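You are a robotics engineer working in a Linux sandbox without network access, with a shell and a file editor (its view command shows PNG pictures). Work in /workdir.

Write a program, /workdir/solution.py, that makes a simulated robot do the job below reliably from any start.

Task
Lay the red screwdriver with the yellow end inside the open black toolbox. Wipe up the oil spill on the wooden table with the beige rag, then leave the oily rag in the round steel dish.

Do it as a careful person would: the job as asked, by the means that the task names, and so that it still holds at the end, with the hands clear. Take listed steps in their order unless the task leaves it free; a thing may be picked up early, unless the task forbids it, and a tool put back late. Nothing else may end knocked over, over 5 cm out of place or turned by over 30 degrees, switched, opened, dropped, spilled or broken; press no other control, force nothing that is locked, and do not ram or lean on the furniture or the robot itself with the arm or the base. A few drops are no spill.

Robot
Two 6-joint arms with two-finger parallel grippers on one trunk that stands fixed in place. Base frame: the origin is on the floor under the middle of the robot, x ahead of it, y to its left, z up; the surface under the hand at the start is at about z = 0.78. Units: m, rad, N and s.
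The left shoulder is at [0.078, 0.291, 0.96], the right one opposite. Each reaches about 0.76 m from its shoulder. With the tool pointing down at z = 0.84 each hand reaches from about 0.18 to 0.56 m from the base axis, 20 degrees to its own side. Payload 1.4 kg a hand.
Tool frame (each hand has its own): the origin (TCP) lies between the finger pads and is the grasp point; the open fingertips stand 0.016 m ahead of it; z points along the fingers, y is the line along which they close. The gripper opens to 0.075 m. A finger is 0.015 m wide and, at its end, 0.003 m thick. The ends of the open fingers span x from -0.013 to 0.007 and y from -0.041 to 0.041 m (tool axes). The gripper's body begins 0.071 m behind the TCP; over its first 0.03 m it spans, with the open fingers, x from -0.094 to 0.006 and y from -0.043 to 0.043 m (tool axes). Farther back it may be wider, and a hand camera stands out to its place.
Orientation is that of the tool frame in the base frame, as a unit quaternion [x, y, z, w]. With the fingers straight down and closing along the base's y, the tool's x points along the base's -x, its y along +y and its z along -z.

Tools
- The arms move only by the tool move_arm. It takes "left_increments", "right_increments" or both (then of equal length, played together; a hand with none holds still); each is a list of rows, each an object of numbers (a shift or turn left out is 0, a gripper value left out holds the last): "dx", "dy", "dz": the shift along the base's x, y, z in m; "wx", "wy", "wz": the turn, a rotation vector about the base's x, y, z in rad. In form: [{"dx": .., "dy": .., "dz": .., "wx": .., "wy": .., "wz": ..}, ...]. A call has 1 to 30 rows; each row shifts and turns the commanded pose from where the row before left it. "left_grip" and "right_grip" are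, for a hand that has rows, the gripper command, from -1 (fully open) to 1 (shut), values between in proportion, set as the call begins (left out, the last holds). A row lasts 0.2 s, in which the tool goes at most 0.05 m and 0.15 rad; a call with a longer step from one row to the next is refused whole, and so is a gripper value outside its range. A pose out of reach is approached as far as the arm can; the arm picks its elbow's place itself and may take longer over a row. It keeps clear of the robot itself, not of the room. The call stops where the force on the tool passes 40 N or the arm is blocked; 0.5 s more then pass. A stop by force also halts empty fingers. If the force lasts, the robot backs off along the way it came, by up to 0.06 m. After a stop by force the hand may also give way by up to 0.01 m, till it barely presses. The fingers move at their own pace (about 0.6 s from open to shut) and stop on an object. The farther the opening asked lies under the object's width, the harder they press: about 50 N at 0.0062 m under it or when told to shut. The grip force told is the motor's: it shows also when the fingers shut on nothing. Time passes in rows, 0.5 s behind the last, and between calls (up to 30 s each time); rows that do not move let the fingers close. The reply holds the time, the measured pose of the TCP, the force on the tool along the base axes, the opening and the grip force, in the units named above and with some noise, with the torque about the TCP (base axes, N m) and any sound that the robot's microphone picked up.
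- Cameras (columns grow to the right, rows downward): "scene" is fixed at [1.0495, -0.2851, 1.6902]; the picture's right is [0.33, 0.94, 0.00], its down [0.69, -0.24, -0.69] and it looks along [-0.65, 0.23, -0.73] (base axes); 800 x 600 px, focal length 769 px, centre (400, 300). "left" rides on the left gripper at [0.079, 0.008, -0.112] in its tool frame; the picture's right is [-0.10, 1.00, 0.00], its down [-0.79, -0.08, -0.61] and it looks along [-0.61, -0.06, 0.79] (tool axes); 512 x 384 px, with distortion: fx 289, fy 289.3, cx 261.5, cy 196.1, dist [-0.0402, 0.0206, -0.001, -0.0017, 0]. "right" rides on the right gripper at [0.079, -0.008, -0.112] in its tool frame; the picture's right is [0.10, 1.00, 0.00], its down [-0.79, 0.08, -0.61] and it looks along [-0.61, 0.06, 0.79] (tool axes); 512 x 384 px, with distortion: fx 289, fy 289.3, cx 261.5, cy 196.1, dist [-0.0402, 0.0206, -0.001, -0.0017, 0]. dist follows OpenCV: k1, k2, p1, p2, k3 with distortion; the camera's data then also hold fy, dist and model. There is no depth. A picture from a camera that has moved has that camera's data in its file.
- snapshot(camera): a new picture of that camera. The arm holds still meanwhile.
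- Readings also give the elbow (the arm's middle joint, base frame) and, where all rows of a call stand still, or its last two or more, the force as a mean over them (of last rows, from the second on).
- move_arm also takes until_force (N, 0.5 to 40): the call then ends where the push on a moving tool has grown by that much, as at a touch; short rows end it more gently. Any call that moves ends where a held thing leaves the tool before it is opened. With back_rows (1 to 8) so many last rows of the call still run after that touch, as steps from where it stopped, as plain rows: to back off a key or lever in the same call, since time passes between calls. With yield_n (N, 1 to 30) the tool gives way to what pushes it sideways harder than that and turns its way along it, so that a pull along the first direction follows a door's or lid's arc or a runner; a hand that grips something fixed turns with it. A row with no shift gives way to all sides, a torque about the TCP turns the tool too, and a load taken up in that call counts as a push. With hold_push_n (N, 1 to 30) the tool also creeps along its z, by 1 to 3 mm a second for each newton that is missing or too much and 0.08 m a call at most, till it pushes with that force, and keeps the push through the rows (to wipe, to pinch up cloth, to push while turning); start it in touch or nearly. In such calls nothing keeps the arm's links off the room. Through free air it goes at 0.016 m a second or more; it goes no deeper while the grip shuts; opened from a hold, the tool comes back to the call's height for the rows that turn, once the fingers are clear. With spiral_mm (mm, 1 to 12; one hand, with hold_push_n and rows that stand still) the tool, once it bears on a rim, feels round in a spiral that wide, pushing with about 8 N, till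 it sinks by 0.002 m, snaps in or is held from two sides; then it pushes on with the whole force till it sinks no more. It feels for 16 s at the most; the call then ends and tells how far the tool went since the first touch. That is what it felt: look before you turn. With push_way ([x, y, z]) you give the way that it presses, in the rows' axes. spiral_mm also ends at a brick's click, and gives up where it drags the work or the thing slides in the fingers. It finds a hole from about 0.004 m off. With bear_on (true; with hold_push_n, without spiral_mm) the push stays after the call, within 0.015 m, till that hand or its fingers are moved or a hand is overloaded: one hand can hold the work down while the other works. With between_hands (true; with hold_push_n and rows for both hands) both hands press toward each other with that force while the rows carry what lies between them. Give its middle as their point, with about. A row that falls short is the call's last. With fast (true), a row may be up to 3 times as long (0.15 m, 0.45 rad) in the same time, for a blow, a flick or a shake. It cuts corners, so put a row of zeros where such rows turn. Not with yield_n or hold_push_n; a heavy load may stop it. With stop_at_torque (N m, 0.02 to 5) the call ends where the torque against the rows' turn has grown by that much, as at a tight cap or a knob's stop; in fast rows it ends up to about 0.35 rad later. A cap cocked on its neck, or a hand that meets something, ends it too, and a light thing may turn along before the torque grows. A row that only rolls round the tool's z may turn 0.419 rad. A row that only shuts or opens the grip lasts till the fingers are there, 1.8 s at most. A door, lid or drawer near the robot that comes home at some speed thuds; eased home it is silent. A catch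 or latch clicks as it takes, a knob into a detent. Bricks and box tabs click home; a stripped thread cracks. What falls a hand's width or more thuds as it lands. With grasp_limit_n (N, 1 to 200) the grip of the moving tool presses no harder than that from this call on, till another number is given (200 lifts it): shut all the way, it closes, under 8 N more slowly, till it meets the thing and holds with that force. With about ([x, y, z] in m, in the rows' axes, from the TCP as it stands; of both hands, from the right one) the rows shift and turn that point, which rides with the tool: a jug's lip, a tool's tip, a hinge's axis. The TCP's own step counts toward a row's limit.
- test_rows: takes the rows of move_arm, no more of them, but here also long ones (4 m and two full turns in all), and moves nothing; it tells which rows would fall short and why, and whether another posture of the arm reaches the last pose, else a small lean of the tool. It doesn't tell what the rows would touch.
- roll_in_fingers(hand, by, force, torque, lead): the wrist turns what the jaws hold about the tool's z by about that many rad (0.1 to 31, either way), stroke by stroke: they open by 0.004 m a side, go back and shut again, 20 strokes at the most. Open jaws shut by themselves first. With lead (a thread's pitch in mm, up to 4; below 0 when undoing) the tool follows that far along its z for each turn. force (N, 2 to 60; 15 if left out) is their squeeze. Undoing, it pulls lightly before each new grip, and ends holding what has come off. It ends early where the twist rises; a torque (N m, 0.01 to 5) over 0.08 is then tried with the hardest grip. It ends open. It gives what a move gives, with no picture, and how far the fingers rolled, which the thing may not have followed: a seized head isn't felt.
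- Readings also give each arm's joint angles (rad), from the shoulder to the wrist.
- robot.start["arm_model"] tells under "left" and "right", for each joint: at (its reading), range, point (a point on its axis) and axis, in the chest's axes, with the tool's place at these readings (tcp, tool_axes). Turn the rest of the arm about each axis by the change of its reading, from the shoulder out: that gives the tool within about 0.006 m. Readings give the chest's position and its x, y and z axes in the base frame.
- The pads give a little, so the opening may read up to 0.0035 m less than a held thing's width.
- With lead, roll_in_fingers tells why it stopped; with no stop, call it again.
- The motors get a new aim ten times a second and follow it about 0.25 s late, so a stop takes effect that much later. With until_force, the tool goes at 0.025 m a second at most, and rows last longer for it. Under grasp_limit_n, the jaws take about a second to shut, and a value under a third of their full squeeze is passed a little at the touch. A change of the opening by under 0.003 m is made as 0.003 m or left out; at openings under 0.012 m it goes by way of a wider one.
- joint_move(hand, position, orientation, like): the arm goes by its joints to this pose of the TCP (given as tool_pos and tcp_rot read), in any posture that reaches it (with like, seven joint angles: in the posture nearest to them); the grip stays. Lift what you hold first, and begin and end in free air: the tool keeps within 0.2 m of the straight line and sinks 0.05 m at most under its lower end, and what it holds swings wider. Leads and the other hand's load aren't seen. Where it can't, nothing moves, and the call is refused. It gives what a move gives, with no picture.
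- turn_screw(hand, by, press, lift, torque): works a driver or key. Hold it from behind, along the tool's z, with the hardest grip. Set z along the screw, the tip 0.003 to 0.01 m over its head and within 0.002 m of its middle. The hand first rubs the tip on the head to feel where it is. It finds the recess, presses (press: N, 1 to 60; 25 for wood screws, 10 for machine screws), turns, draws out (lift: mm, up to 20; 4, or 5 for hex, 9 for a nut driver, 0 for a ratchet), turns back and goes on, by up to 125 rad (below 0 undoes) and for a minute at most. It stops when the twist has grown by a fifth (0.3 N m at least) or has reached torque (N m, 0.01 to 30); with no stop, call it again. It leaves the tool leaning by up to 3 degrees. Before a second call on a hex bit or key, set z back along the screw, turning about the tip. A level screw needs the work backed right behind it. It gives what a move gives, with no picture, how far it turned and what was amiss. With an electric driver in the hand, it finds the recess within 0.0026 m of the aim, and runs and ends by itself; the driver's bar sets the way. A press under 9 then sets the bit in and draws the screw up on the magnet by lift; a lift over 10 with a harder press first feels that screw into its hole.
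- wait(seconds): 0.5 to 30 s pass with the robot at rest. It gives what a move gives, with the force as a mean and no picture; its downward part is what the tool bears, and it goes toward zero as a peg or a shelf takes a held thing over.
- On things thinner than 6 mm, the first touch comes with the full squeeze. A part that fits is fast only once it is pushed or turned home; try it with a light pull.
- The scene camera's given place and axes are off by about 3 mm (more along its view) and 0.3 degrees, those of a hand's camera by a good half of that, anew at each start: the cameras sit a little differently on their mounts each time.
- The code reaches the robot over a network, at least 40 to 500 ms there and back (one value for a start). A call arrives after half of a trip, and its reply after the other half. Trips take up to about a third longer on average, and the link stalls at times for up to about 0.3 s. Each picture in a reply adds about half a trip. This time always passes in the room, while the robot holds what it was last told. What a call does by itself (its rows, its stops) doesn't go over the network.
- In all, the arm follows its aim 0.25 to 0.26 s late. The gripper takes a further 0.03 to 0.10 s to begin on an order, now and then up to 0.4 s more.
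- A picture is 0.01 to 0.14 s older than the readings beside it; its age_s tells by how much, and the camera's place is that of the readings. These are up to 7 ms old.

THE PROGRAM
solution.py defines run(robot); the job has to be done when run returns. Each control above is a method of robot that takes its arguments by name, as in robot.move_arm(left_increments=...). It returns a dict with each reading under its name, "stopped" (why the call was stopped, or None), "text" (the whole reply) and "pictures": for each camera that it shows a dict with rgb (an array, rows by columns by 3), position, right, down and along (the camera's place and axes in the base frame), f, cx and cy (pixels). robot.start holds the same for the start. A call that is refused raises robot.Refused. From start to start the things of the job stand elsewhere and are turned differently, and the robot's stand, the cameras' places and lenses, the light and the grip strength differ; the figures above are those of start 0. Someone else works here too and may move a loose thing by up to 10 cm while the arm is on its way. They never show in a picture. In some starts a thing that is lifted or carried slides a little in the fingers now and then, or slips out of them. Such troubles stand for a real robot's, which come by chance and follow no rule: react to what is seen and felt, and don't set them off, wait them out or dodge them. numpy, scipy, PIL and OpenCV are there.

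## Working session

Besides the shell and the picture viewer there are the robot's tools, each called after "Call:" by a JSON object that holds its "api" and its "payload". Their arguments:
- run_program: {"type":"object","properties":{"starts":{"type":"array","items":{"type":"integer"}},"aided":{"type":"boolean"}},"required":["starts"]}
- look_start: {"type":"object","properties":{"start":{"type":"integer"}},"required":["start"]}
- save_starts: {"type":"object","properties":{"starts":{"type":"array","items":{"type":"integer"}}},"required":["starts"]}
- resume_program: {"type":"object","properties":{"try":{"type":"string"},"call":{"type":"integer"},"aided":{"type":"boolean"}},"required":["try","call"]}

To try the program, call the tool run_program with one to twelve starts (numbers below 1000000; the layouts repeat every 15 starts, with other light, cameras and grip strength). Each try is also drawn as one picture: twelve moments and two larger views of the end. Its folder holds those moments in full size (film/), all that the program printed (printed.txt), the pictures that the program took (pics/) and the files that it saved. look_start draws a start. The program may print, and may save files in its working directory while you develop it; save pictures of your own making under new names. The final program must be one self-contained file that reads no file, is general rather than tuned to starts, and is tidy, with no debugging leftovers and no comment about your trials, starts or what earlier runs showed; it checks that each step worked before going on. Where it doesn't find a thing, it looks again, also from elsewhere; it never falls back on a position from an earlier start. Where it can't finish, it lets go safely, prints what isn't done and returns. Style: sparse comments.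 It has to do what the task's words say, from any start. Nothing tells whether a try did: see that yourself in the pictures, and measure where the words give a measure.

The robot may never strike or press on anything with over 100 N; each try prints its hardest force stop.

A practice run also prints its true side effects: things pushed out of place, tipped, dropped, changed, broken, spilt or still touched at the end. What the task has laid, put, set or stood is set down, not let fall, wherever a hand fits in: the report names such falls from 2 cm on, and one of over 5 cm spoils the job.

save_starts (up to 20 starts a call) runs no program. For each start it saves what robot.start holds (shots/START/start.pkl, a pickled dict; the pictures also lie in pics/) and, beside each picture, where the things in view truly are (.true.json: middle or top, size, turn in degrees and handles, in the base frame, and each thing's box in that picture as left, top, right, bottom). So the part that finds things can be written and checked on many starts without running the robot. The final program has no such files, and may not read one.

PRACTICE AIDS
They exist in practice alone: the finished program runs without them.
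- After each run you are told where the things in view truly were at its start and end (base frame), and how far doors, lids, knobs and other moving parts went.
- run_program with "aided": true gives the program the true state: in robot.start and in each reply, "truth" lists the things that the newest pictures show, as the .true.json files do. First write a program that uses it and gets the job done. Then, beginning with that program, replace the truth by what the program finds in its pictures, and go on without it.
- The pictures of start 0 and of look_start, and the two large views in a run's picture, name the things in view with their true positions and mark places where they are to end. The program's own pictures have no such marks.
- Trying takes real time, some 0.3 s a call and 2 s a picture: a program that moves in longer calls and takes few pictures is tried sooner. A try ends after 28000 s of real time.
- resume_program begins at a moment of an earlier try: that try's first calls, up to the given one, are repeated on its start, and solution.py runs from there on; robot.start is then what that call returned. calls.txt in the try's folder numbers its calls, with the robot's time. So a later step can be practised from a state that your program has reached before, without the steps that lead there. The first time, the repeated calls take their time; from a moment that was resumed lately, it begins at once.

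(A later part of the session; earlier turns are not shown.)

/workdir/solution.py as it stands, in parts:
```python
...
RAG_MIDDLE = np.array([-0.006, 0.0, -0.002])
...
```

Call:
{"api": "run_program", "payload": {"starts": [330,346,367,372,383,389,401,411,424,448,455,467], "aided": false}}

```text
start 330: the program ran to its end; ended at 126 s after 67 calls; force stops 0; side effects: none; picture: runs/029_start330/film.png
truly, at the start (base frame, m): insulated flat screwdriver middle [0.287, -0.15, 0.792], turned 51.0 degrees; toolbox top [0.53, -0.44, 0.784], turned -180.0 degrees; rag middle [0.621, 0.144, 0.793], its own corners [[0.597, 0.082, 0.781], [0.498, 0.185, 0.794], [0.596, 0.165, 0.805], [0.755, 0.075, 0.781]], 27% lying open; parts dish top [0.274, 0.105, 0.794], turned 152.0 degrees; front-end toolbox latch middle [0.38, -0.235, 0.873], turned to 165.0 degrees (shut 0.0, open 165.0); steel parts dish middle [0.274, 0.105, 0.801], turned 152.0 degrees; small adjustable wrench middle [0.452, -0.249, 0.79], turned 90.0 degrees; large ratchet middle [0.49, -0.234, 0.798], turned -90.0 degrees; teal flat screwdriver middle [0.556, -0.264, 0.792], turned -97.0 degrees; brown cross-head screwdriver middle [0.59, -0.265, 0.796], turned -90.0 degrees; small ratchet middle [0.624, -0.243, 0.795], turned -90.0 degrees; toolbox middle [0.526, -0.44, 0.855], turned -180.0 degrees; 11 mm chrome socket middle [0.709, -0.116, 0.807], turned 92.0 degrees; 10 mm chrome socket middle [0.71, -0.137, 0.807], turned 92.0 degrees; 12 mm chrome socket middle [0.709, -0.095, 0.807], turned 92.0 degrees; 9 mm chrome socket middle [0.711, -0.158, 0.807], turned 92.0 degrees
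truly, at the end (base frame, m): insulated flat screwdriver middle [0.462, -0.441, 0.796], turned 86.0 degrees; toolbox top [0.53, -0.44, 0.784], turned -180.0 degrees; rag middle [0.272, 0.106, 0.814], its own corners [[0.252, 0.056, 0.795], [0.226, 0.175, 0.8], [0.242, 0.12, 0.795], [0.261, 0.054, 0.799]], 12% lying open; parts dish top [0.274, 0.105, 0.794], turned 152.0 degrees; front-end toolbox latch middle [0.38, -0.235, 0.873], turned to 165.0 degrees (shut 0.0, open 165.0); small adjustable wrench middle [0.452, -0.249, 0.79], turned 90.0 degrees; steel parts dish middle [0.274, 0.105, 0.801], turned 152.0 degrees; large ratchet middle [0.49, -0.234, 0.798], turned -90.0 degrees; toolbox middle [0.526, -0.44, 0.855], turned -180.0 degrees; teal flat screwdriver middle [0.556, -0.264, 0.792], turned -97.0 degrees; large adjustable wrench middle [0.519, -0.479, 0.794], turned -94.0 degrees; chair-end toolbox latch middle [0.38, -0.645, 0.873], turned to 165.0 degrees (shut 0.0, open 165.0); brown cross-head screwdriver middle [0.59, -0.265, 0.796], turned -90.0 degrees; small ratchet middle [0.624, -0.243, 0.795], turned -90.0 degrees; large adjustable wrench worm middle [0.501, -0.596, 0.796], turned to 1858.1 degrees (shut 0.0, open 2555.0); large adjustable wrench jaw middle [0.48, -0.624, 0.796], slid to 0.032 (shut 0.0, open 0.044)
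truly, parts that move: front-end toolbox latch turns from 0 (shut) to 165 (open) degrees: 165 at the start, 165 to 165 on the way, 165 at the end; large adjustable wrench worm turns from 0 (shut) to 2555 (open) degrees: 1858.1 at the start, 1858.1 to 1858.1 on the way, 1858.1 at the end; large adjustable wrench jaw slides from 0 (shut) to 44 (open) mm: 32 at the start, 32 to 32 on the way, 32 at the end; medium adjustable wrench worm turns from 0 (shut) to 2555 (open) degrees: 1509.7 at the start, 1509.7 to 1509.7 on the way, 1509.7 at the end; medium adjustable wrench jaw slides from 0 (shut) to 35 (open) mm: 20.8 at the start, 20.8 to 20.8 on the way, 20.8 at the end; toolbox lid turns from 0 (shut) to 112 (open) degrees: 112 at the start, 112 to 112 on the way, 112 at the end; small adjustable wrench worm turns from 0 (shut) to 2555 (open) degrees: 1161.3 at the start, 1161.3 to 1161.3 on the way, 1161.3 at the end; small adjustable wrench jaw slides from 0 (shut) to 23 (open) mm: 10.7 at the start, 10.7 to 10.7 on the way, 10.7 at the end

start 346: the program ran to its end; ended at 155 s after 71 calls; force stops 0; side effects: none; picture: runs/029_start346/film.png
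truly, at the start (base frame, m): insulated flat screwdriver middle [0.272, -0.192, 0.792], turned -146.0 degrees; toolbox top [0.53, -0.29, 0.784], turned -180.0 degrees; rag middle [0.621, 0.294, 0.793], its own corners [[0.597, 0.232, 0.781], [0.498, 0.335, 0.794], [0.596, 0.315, 0.805], [0.755, 0.225, 0.781]], 27% lying open; parts dish top [0.368, 0.306, 0.794], turned 89.0 degrees; front-end toolbox latch middle [0.38, -0.085, 0.873], turned to 165.0 degrees (shut 0.0, open 165.0); steel parts dish middle [0.368, 0.306, 0.801], turned 89.0 degrees; small adjustable wrench middle [0.452, -0.099, 0.79], turned 90.0 degrees; small adjustable wrench worm middle [0.457, -0.037, 0.79], turned to 1161.3 degrees (shut 0.0, open 2555.0); small adjustable wrench jaw middle [0.461, -0.019, 0.791], slid to 0.0107 (shut 0.0, open 0.023); large ratchet middle [0.49, -0.084, 0.798], turned -90.0 degrees; large ratchet lever middle [0.503, -0.169, 0.803], turned to 25.0 degrees (shut -25.0, open 25.0); short extension bar middle [0.53, -0.065, 0.792], turned -90.0 degrees; teal flat screwdriver middle [0.555, -0.114, 0.792], turned -97.0 degrees; brown cross-head screwdriver middle [0.59, -0.115, 0.796], turned -90.0 degrees; toolbox middle [0.526, -0.29, 0.855], turned -180.0 degrees; small ratchet middle [0.624, -0.093, 0.795], turned -90.0 degrees
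truly, at the end (base frame, m): insulated flat screwdriver middle [0.469, -0.332, 0.796], turned -91.0 degrees; toolbox top [0.53, -0.29, 0.784], turned -180.0 degrees; rag middle [0.359, 0.303, 0.817], its own corners [[0.366, 0.336, 0.795], [0.26, 0.32, 0.81], [0.356, 0.321, 0.827], [0.358, 0.296, 0.795]], 12% lying open; parts dish top [0.368, 0.306, 0.794], turned 89.0 degrees; steel parts dish middle [0.368, 0.306, 0.801], turned 89.0 degrees; chair-end toolbox latch middle [0.38, -0.495, 0.873], turned to 165.0 degrees (shut 0.0, open 165.0); front-end toolbox latch middle [0.38, -0.085, 0.873], turned to 165.0 degrees (shut 0.0, open 165.0); toolbox middle [0.526, -0.29, 0.855], turned -180.0 degrees; large adjustable wrench middle [0.519, -0.329, 0.794], turned -94.0 degrees; large ratchet lever middle [0.504, -0.169, 0.803], turned to 25.0 degrees (shut -25.0, open 25.0); large adjustable wrench jaw middle [0.48, -0.474, 0.796], slid to 0.032 (shut 0.0, open 0.044); large adjustable wrench worm middle [0.501, -0.446, 0.796], turned to 1858.1 degrees (shut 0.0, open 2555.0); small adjustable wrench middle [0.452, -0.099, 0.79], turned 90.0 degrees; large ratchet middle [0.49, -0.084, 0.798], turned -90.0 degrees; small adjustable wrench worm middle [0.457, -0.037, 0.79], turned to 1161.3 degrees (shut 0.0, open 2555.0); medium adjustable wrench middle [0.601, -0.344, 0.792], turned -93.0 degrees
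truly, parts that move: front-end toolbox latch turns from 0 (shut) to 165 (open) degrees: 165 at the start, 165 to 165 on the way, 165 at the end; small adjustable wrench worm turns from 0 (shut) to 2555 (open) degrees: 1161.3 at the start, 1161.3 to 1161.3 on the way, 1161.3 at the end; small adjustable wrench jaw slides from 0 (shut) to 23 (open) mm: 10.7 at the start, 10.7 to 10.7 on the way, 10.7 at the end; large ratchet lever turns from -25 (shut) to 25 (open) degrees: 25 at the start, 25 to 25 on the way, 25 at the end; large adjustable wrench jaw slides from 0 (shut) to 44 (open) mm: 32 at the start, 32 to 32 on the way, 32 at the end; large adjustable wrench worm turns from 0 (shut) to 2555 (open) degrees: 1858.1 at the start, 1858.1 to 1858.1 on the way, 1858.1 at the end; chair-end toolbox latch turns from 0 (shut) to 165 (open) degrees: 165 at the start, 165 to 165 on the way, 165 at the end; medium adjustable wrench jaw slides from 0 (shut) to 35 (open) mm: 20.8 at the start, 20.8 to 20.8 on the way, 20.8 at the end

start 367: the program ran to its end; ended at 127 s after 71 calls; force stops 0; side effects: none; picture: runs/029_start367/film.png
truly, at the start (base frame, m): insulated flat screwdriver middle [0.22, -0.158, 0.792], turned 146.0 degrees; toolbox top [0.48, -0.29, 0.784], turned -180.0 degrees; rag middle [0.571, 0.293, 0.793], its own corners [[0.547, 0.232, 0.781], [0.448, 0.335, 0.794], [0.546, 0.315, 0.805], [0.705, 0.224, 0.781]], 27% lying open; parts dish top [0.234, 0.189, 0.794], turned 118.0 degrees; steel parts dish middle [0.234, 0.189, 0.801], turned 118.0 degrees; chair-end toolbox latch middle [0.33, -0.495, 0.873], turned to 165.0 degrees (shut 0.0, open 165.0); large adjustable wrench middle [0.468, -0.33, 0.794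], turned -94.0 degrees; toolbox middle [0.476, -0.29, 0.855], turned -180.0 degrees; front-end toolbox latch middle [0.33, -0.085, 0.873], turned to 165.0 degrees (shut 0.0, open 165.0); large adjustable wrench jaw middle [0.429, -0.474, 0.796], slid to 0.032 (shut 0.0, open 0.044); large adjustable wrench worm middle [0.451, -0.446, 0.796], turned to 1858.1 degrees (shut 0.0, open 2555.0); small adjustable wrench middle [0.402, -0.1, 0.79], turned 90.0 degrees; large ratchet middle [0.44, -0.084, 0.798], turned -90.0 degrees; short extension bar middle [0.48, -0.065, 0.792], turned -90.0 degrees; teal flat screwdriver middle [0.505, -0.114, 0.792], turned -97.0 degrees
truly, at the end (base frame, m): insulated flat screwdriver middle [0.408, -0.29, 0.796], turned 98.0 degrees; toolbox top [0.48, -0.29, 0.784], turned -180.0 degrees; rag middle [0.247, 0.207, 0.816], its own corners [[0.247, 0.231, 0.795], [0.282, 0.278, 0.785], [0.244, 0.222, 0.841], [0.206, 0.195, 0.795]], 12% lying open; parts dish top [0.234, 0.189, 0.794], turned 118.0 degrees; chair-end toolbox latch middle [0.33, -0.495, 0.873], turned to 165.0 degrees (shut 0.0, open 165.0); steel parts dish middle [0.234, 0.189, 0.801], turned 118.0 degrees; front-end toolbox latch middle [0.33, -0.085, 0.873], turned to 165.0 degrees (shut 0.0, open 165.0); toolbox middle [0.476, -0.29, 0.855], turned -180.0 degrees; large adjustable wrench middle [0.468, -0.33, 0.794], turned -94.0 degrees; large adjustable wrench worm middle [0.451, -0.446, 0.796], turned to 1858.1 degrees (shut 0.0, open 2555.0); large adjustable wrench jaw middle [0.429, -0.474, 0.796], slid to 0.032 (shut 0.0, open 0.044); small adjustable wrench middle [0.402, -0.1, 0.79], turned 90.0 degrees; large ratchet middle [0.44, -0.084, 0.798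], turned -90.0 degrees; medium adjustable wrench middle [0.551, -0.345, 0.792], turned -93.0 degrees; medium adjustable wrench worm middle [0.538, -0.438, 0.793], turned to 1509.7 degrees (shut 0.0, open 2555.0); medium adjustable wrench jaw middle [0.526, -0.462, 0.794], slid to 0.0208 (shut 0.0, open 0.035)
truly, parts that move: chair-end toolbox latch turns from 0 (shut) to 165 (open) degrees: 165 at the start, 165 to 165 on the way, 165 at the end; front-end toolbox latch turns from 0 (shut) to 165 (open) degrees: 165 at the start, 165 to 165 on the way, 165 at the end; large adjustable wrench jaw slides from 0 (shut) to 44 (open) mm: 32 at the start, 32 to 32 on the way, 32 at the end; large adjustable wrench worm turns from 0 (shut) to 2555 (open) degrees: 1858.1 at the start, 1858.1 to 1858.1 on the way, 1858.1 at the end; medium adjustable wrench jaw slides from 0 (shut) to 35 (open) mm: 20.8 at the start, 20.8 to 20.8 on the way, 20.8 at the end; medium adjustable wrench worm turns from 0 (shut) to 2555 (open) degrees: 1509.7 at the start, 1509.7 to 1509.7 on the way, 1509.7 at the end; small adjustable wrench jaw slides from 0 (shut) to 23 (open) mm: 10.7 at the start, 10.7 to 10.7 on the way, 10.7 at the end; toolbox lid turns from 0 (shut) to 112 (open) degrees: 112 at the start, 112 to 112 on the way, 112 at the end

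start 372: the program ran to its end; ended at 121 s after 69 calls; force stops 0; side effects: none; picture: runs/029_start372/film.png
truly, at the start (base frame, m): insulated flat screwdriver middle [0.184, 0.014, 0.792], turned -107.0 degrees; rag middle [0.571, 0.293, 0.793], its own corners [[0.547, 0.232, 0.781], [0.448, 0.335, 0.794], [0.546, 0.315, 0.805], [0.705, 0.224, 0.781]], 27% lying open; parts dish top [0.234, 0.235, 0.794], turned -115.0 degrees; steel parts dish middle [0.234, 0.235, 0.801], turned -115.0 degrees; chair-end toolbox latch middle [0.33, -0.495, 0.873], turned to 165.0 degrees (shut 0.0, open 165.0); toolbox middle [0.476, -0.29, 0.855], turned -180.0 degrees; front-end toolbox latch middle [0.33, -0.085, 0.873], turned to 165.0 degrees (shut 0.0, open 165.0); small adjustable wrench middle [0.402, -0.1, 0.79], turned 90.0 degrees; large ratchet middle [0.44, -0.084, 0.798], turned -90.0 degrees
truly, at the end (base frame, m): rag middle [0.246, 0.248, 0.815], its own corners [[0.232, 0.286, 0.795], [0.314, 0.278, 0.792], [0.253, 0.272, 0.847], [0.19, 0.235, 0.795]], 12% lying open; parts dish top [0.234, 0.235, 0.794], turned -115.0 degrees; steel parts dish middle [0.234, 0.235, 0.801], turned -115.0 degrees; chair-end toolbox latch middle [0.33, -0.495, 0.873], turned to 165.0 degrees (shut 0.0, open 165.0); front-end toolbox latch middle [0.33, -0.085, 0.873], turned to 165.0 degrees (shut 0.0, open 165.0); toolbox middle [0.476, -0.29, 0.855], turned -180.0 degrees; large adjustable wrench middle [0.469, -0.33, 0.794], turned -94.0 degrees; large adjustable wrench worm middle [0.451, -0.446, 0.796], turned to 1858.1 degrees (shut 0.0, open 2555.0); small adjustable wrench middle [0.402, -0.1, 0.79], turned 90.0 degrees;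 large ratchet middle [0.44, -0.084, 0.798], turned -90.0 degrees; medium adjustable wrench middle [0.551, -0.345, 0.792], turned -93.0 degrees; medium adjustable wrench worm middle [0.538, -0.438, 0.793], turned to 1509.7 degrees (shut 0.0, open 2555.0); medium adjustable wrench jaw middle [0.526, -0.462, 0.794], slid to 0.0208 (shut 0.0, open 0.035); teal flat screwdriver middle [0.505, -0.114, 0.792], turned -97.0 degrees; brown cross-head screwdriver middle [0.54, -0.115, 0.796], turned -90.0 degrees; small ratchet middle [0.574, -0.093, 0.795], turned -90.0 degrees
truly, parts that move: chair-end toolbox latch turns from 0 (shut) to 165 (open) degrees: 165 at the start, 165 to 165 on the way, 165 at the end; front-end toolbox latch turns from 0 (shut) to 165 (open) degrees: 165 at the start, 165 to 165 on the way, 165 at the end; medium adjustable wrench jaw slides from 0 (shut) to 35 (open) mm: 20.8 at the start, 20.8 to 20.8 on the way, 20.8 at the end; medium adjustable wrench worm turns from 0 (shut) to 2555 (open) degrees: 1509.7 at the start, 1509.7 to 1509.7 on the way, 1509.7 at the end; large adjustable wrench jaw slides from 0 (shut) to 44 (open) mm: 32 at the start, 32 to 32 on the way, 32 at the end; large adjustable wrench worm turns from 0 (shut) to 2555 (open) degrees: 1858.1 at the start, 1858.1 to 1858.1 on the way, 1858.1 at the end; small adjustable wrench jaw slides from 0 (shut) to 23 (open) mm: 10.7 at the start, 10.7 to 10.7 on the way, 10.7 at the end; toolbox lid turns from 0 (shut) to 112 (open) degrees: 112 at the start, 112 to 112 on the way, 112 at the end

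start 383: the program ran to its end; ended at 123 s after 67 calls; force stops 0; side effects: none; picture: runs/029_start383/film.png
truly, at the start (base frame, m): insulated flat screwdriver middle [0.29, -0.219, 0.792], turned -82.0 degrees; rag middle [0.621, 0.193, 0.793], its own corners [[0.597, 0.132, 0.781], [0.498, 0.235, 0.794], [0.596, 0.215, 0.805], [0.755, 0.124, 0.781]], 27% lying open; parts dish top [0.263, 0.077, 0.794], turned 92.0 degrees; steel parts dish middle [0.263, 0.077, 0.801], turned 92.0 degrees; front-end toolbox latch middle [0.38, -0.185, 0.873], turned to 165.0 degrees (shut 0.0, open 165.0); teal flat screwdriver middle [0.555, -0.214, 0.792], turned -97.0 degrees; brown cross-head screwdriver middle [0.59, -0.215, 0.796], turned -90.0 degrees; toolbox middle [0.526, -0.39, 0.855], turned -180.0 degrees
truly, at the end (base frame, m): insulated flat screwdriver middle [0.477, -0.379, 0.802], turned -78.0 degrees; rag middle [0.268, 0.078, 0.815], its own corners [[0.249, 0.101, 0.795], [0.218, 0.174, 0.813], [0.268, 0.101, 0.823], [0.236, 0.052, 0.795]], 12% lying open; parts dish top [0.263, 0.077, 0.794], turned 92.0 degrees; front-end toolbox latch middle [0.38, -0.185, 0.873], turned to 165.0 degrees (shut 0.0, open 165.0); toolbox middle [0.526, -0.39, 0.855], turned -180.0 degrees; steel parts dish middle [0.263, 0.077, 0.801], turned 92.0 degrees; large adjustable wrench middle [0.518, -0.43, 0.794], turned -94.0 degrees; teal flat screwdriver middle [0.555, -0.214, 0.792], turned -97.0 degrees; large adjustable wrench worm middle [0.501, -0.546, 0.796], turned to 1858.1 degrees (shut 0.0, open 2555.0); large adjustable wrench jaw middle [0.479, -0.574, 0.796], slid to 0.032 (shut 0.0, open 0.044); brown cross-head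 screwdriver middle [0.59, -0.215, 0.796], turned -90.0 degrees; medium adjustable wrench middle [0.601, -0.445, 0.792], turned -93.0 degrees; small ratchet middle [0.624, -0.193, 0.795], turned -90.0 degrees
truly, parts that move: front-end toolbox latch turns from 0 (shut) to 165 (open) degrees: 165 at the start, 165 to 165 on the way, 165 at the end; large adjustable wrench worm turns from 0 (shut) to 2555 (open) degrees: 1858.1 at the start, 1858.1 to 1858.1 on the way, 1858.1 at the end; large adjustable wrench jaw slides from 0 (shut) to 44 (open) mm: 32 at the start, 32 to 32 on the way, 32 at the end; medium adjustable wrench jaw slides from 0 (shut) to 35 (open) mm: 20.8 at the start, 20.8 to 20.8 on the way, 20.8 at the end; chair-end toolbox latch turns from 0 (shut) to 165 (open) degrees: 165 at the start, 165 to 165 on the way, 165 at the end; toolbox lid turns from 0 (shut) to 112 (open) degrees: 112 at the start, 112 to 112 on the way, 112 at the end; medium adjustable wrench worm turns from 0 (shut) to 2555 (open) degrees: 1509.7 at the start, 1509.7 to 1509.7 on the way, 1509.7 at the end; large ratchet lever turns from -25 (shut) to 25 (open) degrees: 25 at the start, 25 to 25 on the way, 25 at the end

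start 389: the program ran to its end; ended at 156 s after 72 calls; force stops 0; side effects: none; picture: runs/029_start389/film.png
truly, at the start (base frame, m): insulated flat screwdriver middle [0.337, -0.172, 0.792], turned 151.0 degrees; toolbox top [0.58, -0.34, 0.784], turned -180.0 degrees; rag middle [0.671, 0.243, 0.793], its own corners [[0.647, 0.182, 0.781], [0.548, 0.285, 0.794], [0.646, 0.265, 0.805], [0.805, 0.174, 0.781]], 27% lying open; parts dish top [0.373, 0.199, 0.794], turned -24.0 degrees; steel parts dish middle [0.373, 0.199, 0.801], turned -24.0 degrees; front-end toolbox latch middle [0.43, -0.135, 0.873], turned to 165.0 degrees (shut 0.0, open 165.0); small adjustable wrench worm middle [0.507, -0.087, 0.79], turned to 1161.3 degrees (shut 0.0, open 2555.0); small adjustable wrench jaw middle [0.511, -0.07, 0.791], slid to 0.0107 (shut 0.0, open 0.023); small adjustable wrench middle [0.502, -0.15, 0.79], turned 90.0 degrees; large ratchet middle [0.54, -0.134, 0.798], turned -90.0 degrees; short extension bar middle [0.58, -0.115, 0.792], turned -90.0 degrees; large ratchet lever middle [0.553, -0.219, 0.803], turned to 25.0 degrees (shut -25.0, open 25.0); teal flat screwdriver middle [0.605, -0.164, 0.792], turned -97.0 degrees; brown cross-head screwdriver middle [0.64, -0.165, 0.796], turned -90.0 degrees; toolbox middle [0.576, -0.34, 0.855], turned -180.0 degrees
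truly, at the end (base frame, m): insulated flat screwdriver middle [0.511, -0.351, 0.796], turned 88.0 degrees; toolbox top [0.58, -0.34, 0.784], turned -180.0 degrees; rag middle [0.374, 0.202, 0.815], its own corners [[0.367, 0.178, 0.795], [0.273, 0.23, 0.801], [0.351, 0.251, 0.8], [0.384, 0.16, 0.795]], 13% lying open; parts dish top [0.373, 0.199, 0.794], turned -24.0 degrees; front-end toolbox latch middle [0.43, -0.135, 0.873], turned to 165.0 degrees (shut 0.0, open 165.0); steel parts dish middle [0.373, 0.199, 0.801], turned -24.0 degrees; toolbox middle [0.576, -0.34, 0.855], turned -180.0 degrees; small adjustable wrench middle [0.502, -0.15, 0.79], turned 90.0 degrees; large ratchet lever middle [0.555, -0.219, 0.803], turned to 25.0 degrees (shut -25.0, open 25.0); large adjustable wrench middle [0.57, -0.38, 0.794], turned -95.0 degrees; small adjustable wrench worm middle [0.507, -0.087, 0.79], turned to 1161.3 degrees (shut 0.0, open 2555.0); large ratchet middle [0.54, -0.134, 0.798], turned -89.0 degrees; small adjustable wrench jaw middle [0.511, -0.07, 0.791], slid to 0.0107 (shut 0.0, open 0.023); short extension bar middle [0.58, -0.115, 0.792], turned -90.0 degrees; medium adjustable wrench middle [0.651, -0.395, 0.792], turned -93.0 degrees; teal flat screwdriver middle [0.605, -0.164, 0.792], turned -97.0 degrees
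truly, parts that move: front-end toolbox latch turns from 0 (shut) to 165 (open) degrees: 165 at the start, 165 to 165 on the way, 165 at the end; small adjustable wrench worm turns from 0 (shut) to 2555 (open) degrees: 1161.3 at the start, 1161.3 to 1161.3 on the way, 1161.3 at the end; small adjustable wrench jaw slides from 0 (shut) to 23 (open) mm: 10.7 at the start, 10.7 to 10.7 on the way, 10.7 at the end; large ratchet lever turns from -25 (shut) to 25 (open) degrees: 25 at the start, 25 to 25 on the way, 25 at the end; chair-end toolbox latch turns from 0 (shut) to 165 (open) degrees: 165 at the start, 165 to 165 on the way, 165 at the end; medium adjustable wrench jaw slides from 0 (shut) to 35 (open) mm: 20.8 at the start, 20.8 to 20.8 on the way, 20.8 at the end; medium adjustable wrench worm turns from 0 (shut) to 2555 (open) degrees: 1509.7 at the start, 1509.7 to 1509.7 on the way, 1509.7 at the end; toolbox lid turns from 0 (shut) to 112 (open) degrees: 112 at the start, 112 to 112 on the way, 112 at the end

start 401: the program ran to its end; ended at 143 s after 69 calls; force stops 0; side effects: none; picture: runs/029_start401/film.png
truly, at the start (base frame, m): insulated flat screwdriver middle [0.316, -0.248, 0.792], turned 66.0 degrees; toolbox top [0.53, -0.39, 0.784], turned -180.0 degrees; rag middle [0.621, 0.194, 0.793], its own corners [[0.597, 0.132, 0.781], [0.498, 0.235, 0.794], [0.596, 0.215, 0.805], [0.755, 0.125, 0.781]], 27% lying open; parts dish top [0.32, 0.071, 0.794], turned -152.0 degrees; front-end toolbox latch middle [0.38, -0.185, 0.873], turned to 165.0 degrees (shut 0.0, open 165.0); steel parts dish middle [0.32, 0.071, 0.801], turned -152.0 degrees; small adjustable wrench middle [0.452, -0.199, 0.79], turned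 90.0 degrees; large ratchet middle [0.49, -0.184, 0.798], turned -90.0 degrees; teal flat screwdriver middle [0.556, -0.214, 0.792], turned -97.0 degrees; brown cross-head screwdriver middle [0.59, -0.215, 0.796], turned -90.0 degrees; toolbox middle [0.526, -0.39, 0.855], turned -180.0 degrees; small ratchet middle [0.624, -0.193, 0.795], turned -90.0 degrees; large adjustable wrench middle [0.519, -0.429, 0.794], turned -94.0 degrees
truly, at the end (base frame, m): insulated flat screwdriver middle [0.45, -0.408, 0.796], turned 90.0 degrees; toolbox top [0.53, -0.39, 0.784], turned -180.0 degrees; rag middle [0.316, 0.073, 0.814], its own corners [[0.308, 0.02, 0.795], [0.294, 0.129, 0.806], [0.316, 0.083, 0.827], [0.332, 0.045, 0.795]], 11% lying open; front-end toolbox latch middle [0.38, -0.185, 0.873], turned to 165.0 degrees (shut 0.0, open 165.0); small adjustable wrench middle [0.452, -0.199, 0.79], turned 90.0 degrees; toolbox middle [0.526, -0.39, 0.855], turned -180.0 degrees; large ratchet middle [0.49, -0.184, 0.798], turned -90.0 degrees; chair-end toolbox latch middle [0.38, -0.595, 0.873], turned to 165.0 degrees (shut 0.0, open 165.0); steel parts dish middle [0.32, 0.071, 0.801], turned -152.0 degrees; large adjustable wrench middle [0.519, -0.429, 0.794], turned -94.0 degrees; teal flat screwdriver middle [0.556, -0.214, 0.792], turned -97.0 degrees; large adjustable wrench worm middle [0.501, -0.546, 0.796], turned to 1858.1 degrees (shut 0.0, open 2555.0); large adjustable wrench jaw middle [0.48, -0.574, 0.796], slid to 0.032 (shut 0.0, open 0.044); brown cross-head screwdriver middle [0.59, -0.215, 0.796], turned -90.0 degrees; medium adjustable wrench middle [0.601, -0.444, 0.792], turned -93.0 degrees; small ratchet middle [0.624, -0.193, 0.795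], turned -90.0 degrees
truly, parts that move: front-end toolbox latch turns from 0 (shut) to 165 (open) degrees: 165 at the start, 165 to 165 on the way, 165 at the end; large adjustable wrench worm turns from 0 (shut) to 2555 (open) degrees: 1858.1 at the start, 1858.1 to 1858.1 on the way, 1858.1 at the end; large adjustable wrench jaw slides from 0 (shut) to 44 (open) mm: 32 at the start, 32 to 32 on the way, 32 at the end; chair-end toolbox latch turns from 0 (shut) to 165 (open) degrees: 165 at the start, 165 to 165 on the way, 165 at the end; medium adjustable wrench worm turns from 0 (shut) to 2555 (open) degrees: 1509.7 at the start, 1509.7 to 1509.7 on the way, 1509.7 at the end; medium adjustable wrench jaw slides from 0 (shut) to 35 (open) mm: 20.8 at the start, 20.8 to 20.8 on the way, 20.8 at the end; toolbox lid turns from 0 (shut) to 112 (open) degrees: 112 at the start, 112 to 112 on the way, 112 at the end; large ratchet lever turns from -25 (shut) to 25 (open) degrees: 25 at the start, 25 to 25 on the way, 25 at the end

start 411: the program ran to its end; ended at 122 s after 71 calls; force stops 0; side effects: none; picture: runs/029_start411/film.png
truly, at the start (base frame, m): insulated flat screwdriver middle [0.283, -0.231, 0.792], turned 163.0 degrees; rag middle [0.621, 0.143, 0.793], its own corners [[0.597, 0.082, 0.781], [0.498, 0.185, 0.794], [0.596, 0.165, 0.805], [0.755, 0.074, 0.781]], 27% lying open; parts dish top [0.305, 0.172, 0.794], turned -110.0 degrees; front-end toolbox latch middle [0.38, -0.235, 0.873], turned to 165.0 degrees (shut 0.0, open 165.0); steel parts dish middle [0.305, 0.172, 0.801], turned -110.0 degrees; small adjustable wrench worm middle [0.457, -0.187, 0.79], turned to 1161.3 degrees (shut 0.0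, open 2555.0); small adjustable wrench jaw middle [0.461, -0.17, 0.791], slid to 0.0107 (shut 0.0, open 0.023); small adjustable wrench middle [0.452, -0.25, 0.79], turned 90.0 degrees; large ratchet middle [0.49, -0.234, 0.798], turned -90.0 degrees; short extension bar middle [0.53, -0.215, 0.792], turned -90.0 degrees; large ratchet lever middle [0.503, -0.319, 0.803], turned to 25.0 degrees (shut -25.0, open 25.0); teal flat screwdriver middle [0.555, -0.264, 0.792], turned -97.0 degrees; brown cross-head screwdriver middle [0.59, -0.265, 0.796], turned -90.0 degrees; toolbox middle [0.526, -0.44, 0.855], turned -180.0 degrees; small ratchet middle [0.624, -0.243, 0.795], turned -90.0 degrees
truly, at the end (base frame, m): insulated flat screwdriver middle [0.546, -0.503, 0.796], turned 94.0 degrees; rag middle [0.296, 0.173, 0.815], its own corners [[0.296, 0.219, 0.797], [0.221, 0.241, 0.817], [0.296, 0.185, 0.825], [0.28, 0.165, 0.796]], 12% lying open; parts dish top [0.305, 0.172, 0.794], turned -110.0 degrees; front-end toolbox latch middle [0.38, -0.235, 0.873], turned to 165.0 degrees (shut 0.0, open 165.0); steel parts dish middle [0.305, 0.172, 0.801], turned -110.0 degrees; small adjustable wrench middle [0.452, -0.25, 0.79], turned 90.0 degrees; large ratchet lever middle [0.503, -0.319, 0.803], turned to 25.0 degrees (shut -25.0, open 25.0); small adjustable wrench worm middle [0.457, -0.187, 0.79], turned to 1161.3 degrees (shut 0.0, open 2555.0); large ratchet middle [0.49, -0.234, 0.798], turned -90.0 degrees; small adjustable wrench jaw middle [0.461, -0.17, 0.791], slid to 0.0107 (shut 0.0, open 0.023); toolbox middle [0.526, -0.44, 0.855], turned -180.0 degrees; short extension bar middle [0.53, -0.215, 0.792], turned -90.0 degrees; teal flat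 screwdriver middle [0.555, -0.264, 0.792], turned -97.0 degrees; large adjustable wrench middle [0.518, -0.48, 0.794], turned -94.0 degrees; chair-end toolbox latch middle [0.38, -0.645, 0.873], turned to 165.0 degrees (shut 0.0, open 165.0); brown cross-head screwdriver middle [0.59, -0.265, 0.796], turned -90.0 degrees
truly, parts that move: front-end toolbox latch turns from 0 (shut) to 165 (open) degrees: 165 at the start, 165 to 165 on the way, 165 at the end; small adjustable wrench worm turns from 0 (shut) to 2555 (open) degrees: 1161.3 at the start, 1161.3 to 1161.3 on the way, 1161.3 at the end; small adjustable wrench jaw slides from 0 (shut) to 23 (open) mm: 10.7 at the start, 10.7 to 10.7 on the way, 10.7 at the end; large ratchet lever turns from -25 (shut) to 25 (open) degrees: 25 at the start, 25 to 25 on the way, 25 at the end; large adjustable wrench worm turns from 0 (shut) to 2555 (open) degrees: 1858.1 at the start, 1858.1 to 1858.1 on the way, 1858.1 at the end; large adjustable wrench jaw slides from 0 (shut) to 44 (open) mm: 32 at the start, 32 to 32 on the way, 32 at the end; toolbox lid turns from 0 (shut) to 112 (open) degrees: 112 at the start, 112 to 112 on the way, 112 at the end; carrying handle turns from 0 (shut) to 90 (open) degrees: 0 at the start, 0 to 0 on the way, 0 at the end

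start 424: the program ran to its end; ended at 138 s after 70 calls; force stops 0; side effects: none; picture: runs/029_start424/film.png
truly, at the start (base frame, m): insulated flat screwdriver middle [0.334, -0.306, 0.792], turned 102.0 degrees; toolbox top [0.53, -0.34, 0.784], turned -180.0 degrees; rag middle [0.621, 0.243, 0.793], its own corners [[0.597, 0.182, 0.781], [0.498, 0.285, 0.794], [0.596, 0.265, 0.805], [0.755, 0.174, 0.781]], 27% lying open; parts dish top [0.341, 0.198, 0.794], turned -14.0 degrees; front-end toolbox latch middle [0.38, -0.135, 0.873], turned to 165.0 degrees (shut 0.0, open 165.0); steel parts dish middle [0.341, 0.198, 0.801], turned -14.0 degrees; small adjustable wrench middle [0.452, -0.15, 0.79], turned 90.0 degrees; large ratchet middle [0.49, -0.134, 0.798], turned -90.0 degrees; short extension bar middle [0.53, -0.115, 0.792], turned -90.0 degrees; teal flat screwdriver middle [0.555, -0.164, 0.792], turned -97.0 degrees; brown cross-head screwdriver middle [0.59, -0.165, 0.796], turned -90.0 degrees; toolbox middle [0.526, -0.34, 0.855], turned -180.0 degrees; small ratchet middle [0.624, -0.143, 0.795], turned -90.0 degrees; large adjustable wrench middle [0.518, -0.38, 0.794], turned -94.0 degrees; drill box middle [0.722, -0.122, 0.846], turned 117.0 degrees; 8 mm chrome socket middle [0.711, -0.079, 0.807], turned 92.0 degrees
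truly, at the end (base frame, m): insulated flat screwdriver middle [0.474, -0.354, 0.796], turned 95.0 degrees; toolbox top [0.53, -0.34, 0.784], turned -180.0 degrees; rag middle [0.337, 0.194, 0.814], its own corners [[0.328, 0.225, 0.795], [0.265, 0.261, 0.793], [0.328, 0.213, 0.827], [0.323, 0.139, 0.8]], 13% lying open; parts dish top [0.341, 0.198, 0.794], turned -14.0 degrees; front-end toolbox latch middle [0.38, -0.135, 0.873], turned to 165.0 degrees (shut 0.0, open 165.0); steel parts dish middle [0.341, 0.198, 0.801], turned -14.0 degrees; toolbox middle [0.526, -0.34, 0.855], turned -180.0 degrees; small adjustable wrench middle [0.452, -0.15, 0.79], turned 90.0 degrees; large adjustable wrench middle [0.518, -0.38, 0.794], turned -94.0 degrees; large ratchet middle [0.49, -0.134, 0.798], turned -90.0 degrees; large adjustable wrench worm middle [0.501, -0.496, 0.796], turned to 1858.1 degrees (shut 0.0, open 2555.0); large adjustable wrench jaw middle [0.479, -0.524, 0.796], slid to 0.032 (shut 0.0, open 0.044); medium adjustable wrench middle [0.601, -0.395, 0.792], turned -93.0 degrees; teal flat screwdriver middle [0.555, -0.164, 0.792], turned -97.0 degrees; medium adjustable wrench worm middle [0.588, -0.488, 0.793], turned to 1509.7 degrees (shut 0.0, open 2555.0); medium adjustable wrench jaw middle [0.576, -0.512, 0.794], slid to 0.0208 (shut 0.0, open 0.035)
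truly, parts that move: front-end toolbox latch turns from 0 (shut) to 165 (open) degrees: 165 at the start, 165 to 165 on the way, 165 at the end; large adjustable wrench worm turns from 0 (shut) to 2555 (open) degrees: 1858.1 at the start, 1858.1 to 1858.1 on the way, 1858.1 at the end; large adjustable wrench jaw slides from 0 (shut) to 44 (open) mm: 32 at the start, 32 to 32 on the way, 32 at the end; medium adjustable wrench worm turns from 0 (shut) to 2555 (open) degrees: 1509.7 at the start, 1509.7 to 1509.7 on the way, 1509.7 at the end; medium adjustable wrench jaw slides from 0 (shut) to 35 (open) mm: 20.8 at the start, 20.8 to 20.8 on the way, 20.8 at the end; toolbox lid turns from 0 (shut) to 112 (open) degrees: 112 at the start, 112 to 112 on the way, 112 at the end; large ratchet lever turns from -25 (shut) to 25 (open) degrees: 25 at the start, 25 to 25 on the way, 25 at the end; small adjustable wrench worm turns from 0 (shut) to 2555 (open) degrees: 1161.3 at the start, 1161.3 to 1161.3 on the way, 1161.3 at the end

start 448: the program ran to its end; ended at 127 s after 68 calls; force stops 0; side effects: none; picture: runs/029_start448/film.png
truly, at the start (base frame, m): insulated flat screwdriver middle [0.39, -0.181, 0.792], turned -102.0 degrees; toolbox top [0.63, -0.34, 0.784], turned -180.0 degrees; rag middle [0.721, 0.243, 0.793], its own corners [[0.697, 0.182, 0.781], [0.598, 0.285, 0.794], [0.696, 0.265, 0.805], [0.855, 0.174, 0.781]], 27% lying open; parts dish top [0.422, 0.244, 0.794], turned 136.0 degrees; steel parts dish middle [0.422, 0.244, 0.801], turned 136.0 degrees; chair-end toolbox latch middle [0.48, -0.545, 0.873], turned to 165.0 degrees (shut 0.0, open 165.0); large adjustable wrench jaw middle [0.579, -0.524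, 0.796], slid to 0.032 (shut 0.0, open 0.044); front-end toolbox latch middle [0.48, -0.135, 0.873], turned to 165.0 degrees (shut 0.0, open 165.0); large adjustable wrench worm middle [0.601, -0.496, 0.796], turned to 1858.1 degrees (shut 0.0, open 2555.0); large adjustable wrench middle [0.618, -0.38, 0.794], turned -94.0 degrees; toolbox middle [0.626, -0.34, 0.855], turned -180.0 degrees
truly, at the end (base frame, m): insulated flat screwdriver middle [0.558, -0.351, 0.796], turned -90.0 degrees; toolbox top [0.63, -0.34, 0.784], turned -180.0 degrees; rag middle [0.408, 0.257, 0.815], its own corners [[0.393, 0.219, 0.795], [0.345, 0.277, 0.799], [0.407, 0.328, 0.781], [0.448, 0.225, 0.795]], 13% lying open; parts dish top [0.422, 0.244, 0.794], turned 136.0 degrees; steel parts dish middle [0.422, 0.244, 0.801], turned 136.0 degrees; front-end toolbox latch middle [0.48, -0.135, 0.873], turned to 165.0 degrees (shut 0.0, open 165.0); small adjustable wrench middle [0.552, -0.15, 0.79], turned 90.0 degrees; toolbox middle [0.626, -0.34, 0.855], turned -180.0 degrees; large adjustable wrench middle [0.618, -0.38, 0.794], turned -94.0 degrees; large ratchet middle [0.59, -0.134, 0.798], turned -90.0 degrees; large adjustable wrench jaw middle [0.579, -0.524, 0.796], slid to 0.032 (shut 0.0, open 0.044); large adjustable wrench worm middle [0.601, -0.496, 0.796], turned to 1858.1 degrees (shut 0.0, open 2555.0)
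truly, parts that move: chair-end toolbox latch turns from 0 (shut) to 165 (open) degrees: 165 at the start, 165 to 165 on the way, 165 at the end; large adjustable wrench jaw slides from 0 (shut) to 44 (open) mm: 32 at the start, 32 to 32 on the way, 32 at the end; front-end toolbox latch turns from 0 (shut) to 165 (open) degrees: 165 at the start, 165 to 165 on the way, 165 at the end; large adjustable wrench worm turns from 0 (shut) to 2555 (open) degrees: 1858.1 at the start, 1858.1 to 1858.1 on the way, 1858.1 at the end; medium adjustable wrench worm turns from 0 (shut) to 2555 (open) degrees: 1509.7 at the start, 1509.7 to 1509.7 on the way, 1509.7 at the end; medium adjustable wrench jaw slides from 0 (shut) to 35 (open) mm: 20.8 at the start, 20.8 to 20.8 on the way, 20.8 at the end; toolbox lid turns from 0 (shut) to 112 (open) degrees: 112 at the start, 112 to 112 on the way, 112 at the end; small adjustable wrench worm turns from 0 (shut) to 2555 (open) degrees: 1161.3 at the start, 1161.3 to 1161.3 on the way, 1161.3 at the end

start 455: the program ran to its end; ended at 127 s after 68 calls; force stops 0; side effects: none; picture: runs/029_start455/film.png
truly, at the start (base frame, m): insulated flat screwdriver middle [0.235, -0.237, 0.792], turned 84.0 degrees; toolbox top [0.53, -0.29, 0.784], turned -180.0 degrees; rag middle [0.621, 0.293, 0.793], its own corners [[0.597, 0.232, 0.781], [0.498, 0.335, 0.794], [0.596, 0.315, 0.805], [0.755, 0.224, 0.781]], 27% lying open; parts dish top [0.349, 0.19, 0.794], turned -2.0 degrees; front-end toolbox latch middle [0.38, -0.085, 0.873], turned to 165.0 degrees (shut 0.0, open 165.0); steel parts dish middle [0.349, 0.19, 0.801], turned -2.0 degrees; small adjustable wrench middle [0.452, -0.1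, 0.79], turned 90.0 degrees; large ratchet middle [0.49, -0.084, 0.798], turned -90.0 degrees; short extension bar middle [0.53, -0.065, 0.792], turned -90.0 degrees; teal flat screwdriver middle [0.555, -0.114, 0.792], turned -97.0 degrees; toolbox middle [0.526, -0.29, 0.855], turned -180.0 degrees; brown cross-head screwdriver middle [0.59, -0.115, 0.796], turned -90.0 degrees; small ratchet middle [0.624, -0.093, 0.795], turned -90.0 degrees; large adjustable wrench middle [0.518, -0.33, 0.794], turned -94.0 degrees
truly, at the end (base frame, m): insulated flat screwdriver middle [0.471, -0.321, 0.796], turned 87.0 degrees; toolbox top [0.53, -0.29, 0.784], turned -180.0 degrees; rag middle [0.345, 0.187, 0.816], its own corners [[0.31, 0.166, 0.795], [0.31, 0.236, 0.796], [0.344, 0.199, 0.825], [0.324, 0.181, 0.798]], 11% lying open; parts dish top [0.349, 0.19, 0.794], turned -2.0 degrees; chair-end toolbox latch middle [0.38, -0.495, 0.873], turned to 165.0 degrees (shut 0.0, open 165.0); steel parts dish middle [0.349, 0.19, 0.801], turned -2.0 degrees; front-end toolbox latch middle [0.38, -0.085, 0.873], turned to 165.0 degrees (shut 0.0, open 165.0); toolbox middle [0.526, -0.29, 0.855], turned -180.0 degrees; large adjustable wrench middle [0.518, -0.33, 0.794], turned -94.0 degrees; large adjustable wrench jaw middle [0.479, -0.474, 0.796], slid to 0.032 (shut 0.0, open 0.044); large adjustable wrench worm middle [0.501, -0.446, 0.796], turned to 1858.1 degrees (shut 0.0, open 2555.0); small adjustable wrench middle [0.452, -0.1, 0.79], turned 90.0 degrees; large ratchet middle [0.49, -0.084, 0.798], turned -90.0 degrees; medium adjustable wrench middle [0.601, -0.345, 0.792], turned -93.0 degrees; medium adjustable wrench jaw middle [0.576, -0.462, 0.794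], slid to 0.0208 (shut 0.0, open 0.035); medium adjustable wrench worm middle [0.588, -0.438, 0.793], turned to 1509.7 degrees (shut 0.0, open 2555.0)
truly, parts that move: front-end toolbox latch turns from 0 (shut) to 165 (open) degrees: 165 at the start, 165 to 165 on the way, 165 at the end; large adjustable wrench jaw slides from 0 (shut) to 44 (open) mm: 32 at the start, 32 to 32 on the way, 32 at the end; large adjustable wrench worm turns from 0 (shut) to 2555 (open) degrees: 1858.1 at the start, 1858.1 to 1858.1 on the way, 1858.1 at the end; medium adjustable wrench jaw slides from 0 (shut) to 35 (open) mm: 20.8 at the start, 20.8 to 20.8 on the way, 20.8 at the end; medium adjustable wrench worm turns from 0 (shut) to 2555 (open) degrees: 1509.7 at the start, 1509.7 to 1509.7 on the way, 1509.7 at the end; chair-end toolbox latch turns from 0 (shut) to 165 (open) degrees: 165 at the start, 165 to 165 on the way, 165 at the end; toolbox lid turns from 0 (shut) to 112 (open) degrees: 112 at the start, 112 to 112 on the way, 112 at the end; large ratchet lever turns from -25 (shut) to 25 (open) degrees: 25 at the start, 25 to 25 on the way, 25 at the end

start 467: the program ran to its end; ended at 151 s after 68 calls; force stops 0; side effects: none; picture: runs/029_start467/film.png
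truly, at the start (base frame, m): insulated flat screwdriver middle [0.27, -0.011, 0.792], turned -4.0 degrees; toolbox top [0.53, -0.34, 0.784], turned -180.0 degrees; rag middle [0.621, 0.244, 0.793], its own corners [[0.597, 0.182, 0.781], [0.498, 0.285, 0.794], [0.596, 0.265, 0.805], [0.755, 0.175, 0.781]], 27% lying open; parts dish top [0.326, 0.124, 0.794], turned 22.0 degrees; front-end toolbox latch middle [0.38, -0.135, 0.873], turned to 165.0 degrees (shut 0.0, open 165.0); steel parts dish middle [0.326, 0.124, 0.801], turned 22.0 degrees; small adjustable wrench worm middle [0.457, -0.087, 0.79], turned to 1161.3 degrees (shut 0.0, open 2555.0); small adjustable wrench jaw middle [0.461, -0.069, 0.791], slid to 0.0107 (shut 0.0, open 0.023); small adjustable wrench middle [0.452, -0.149, 0.79], turned 90.0 degrees; large ratchet middle [0.49, -0.134, 0.798], turned -90.0 degrees; short extension bar middle [0.53, -0.115, 0.792], turned -90.0 degrees; large ratchet lever middle [0.503, -0.219, 0.803], turned to 25.0 degrees (shut -25.0, open 25.0); teal flat screwdriver middle [0.555, -0.164, 0.792], turned -97.0 degrees; brown cross-head screwdriver middle [0.59, -0.165, 0.796], turned -90.0 degrees; toolbox middle [0.526, -0.34, 0.855], turned -180.0 degrees; small ratchet middle [0.624, -0.143, 0.795], turned -90.0 degrees
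truly, at the end (base frame, m): insulated flat screwdriver middle [0.468, -0.372, 0.796], turned 82.0 degrees; toolbox top [0.53, -0.34, 0.784], turned -180.0 degrees; rag middle [0.321, 0.129, 0.819], its own corners [[0.309, 0.126, 0.795], [0.301, 0.198, 0.803], [0.317, 0.145, 0.83], [0.357, 0.083, 0.795]], 11% lying open; parts dish top [0.326, 0.124, 0.794], turned 22.0 degrees; chair-end toolbox latch middle [0.38, -0.545, 0.873], turned to 165.0 degrees (shut 0.0, open 165.0); steel parts dish middle [0.326, 0.124, 0.801], turned 22.0 degrees; toolbox middle [0.526, -0.34, 0.855], turned -180.0 degrees; large ratchet lever middle [0.503, -0.219, 0.803], turned to 25.0 degrees (shut -25.0, open 25.0); small adjustable wrench middle [0.452, -0.149, 0.79], turned 90.0 degrees; large adjustable wrench middle [0.519, -0.379, 0.794], turned -94.0 degrees; large ratchet middle [0.49, -0.134, 0.798], turned -90.0 degrees; small adjustable wrench worm middle [0.457, -0.087, 0.79], turned to 1161.3 degrees (shut 0.0, open 2555.0); large adjustable wrench worm middle [0.501, -0.496, 0.796], turned to 1858.1 degrees (shut 0.0, open 2555.0); small adjustable wrench jaw middle [0.461, -0.069, 0.791], slid to 0.0107 (shut 0.0, open 0.023); large adjustable wrench jaw middle [0.48, -0.524, 0.796], slid to 0.032 (shut 0.0, open 0.044); short extension bar middle [0.53, -0.115, 0.792], turned -90.0 degrees
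truly, parts that move: front-end toolbox latch turns from 0 (shut) to 165 (open) degrees: 165 at the start, 165 to 165 on the way, 165 at the end; small adjustable wrench worm turns from 0 (shut) to 2555 (open) degrees: 1161.3 at the start, 1161.3 to 1161.3 on the way, 1161.3 at the end; small adjustable wrench jaw slides from 0 (shut) to 23 (open) mm: 10.7 at the start, 10.7 to 10.7 on the way, 10.7 at the end; large ratchet lever turns from -25 (shut) to 25 (open) degrees: 25 at the start, 25 to 25 on the way, 25 at the end; large adjustable wrench worm turns from 0 (shut) to 2555 (open) degrees: 1858.1 at the start, 1858.1 to 1858.1 on the way, 1858.1 at the end; large adjustable wrench jaw slides from 0 (shut) to 44 (open) mm: 32 at the start, 32 to 32 on the way, 32 at the end; medium adjustable wrench jaw slides from 0 (shut) to 35 (open) mm: 20.8 at the start, 20.8 to 20.8 on the way, 20.8 at the end; medium adjustable wrench worm turns from 0 (shut) to 2555 (open) degrees: 1509.7 at the start, 1509.7 to 1509.7 on the way, 1509.7 at the end
```

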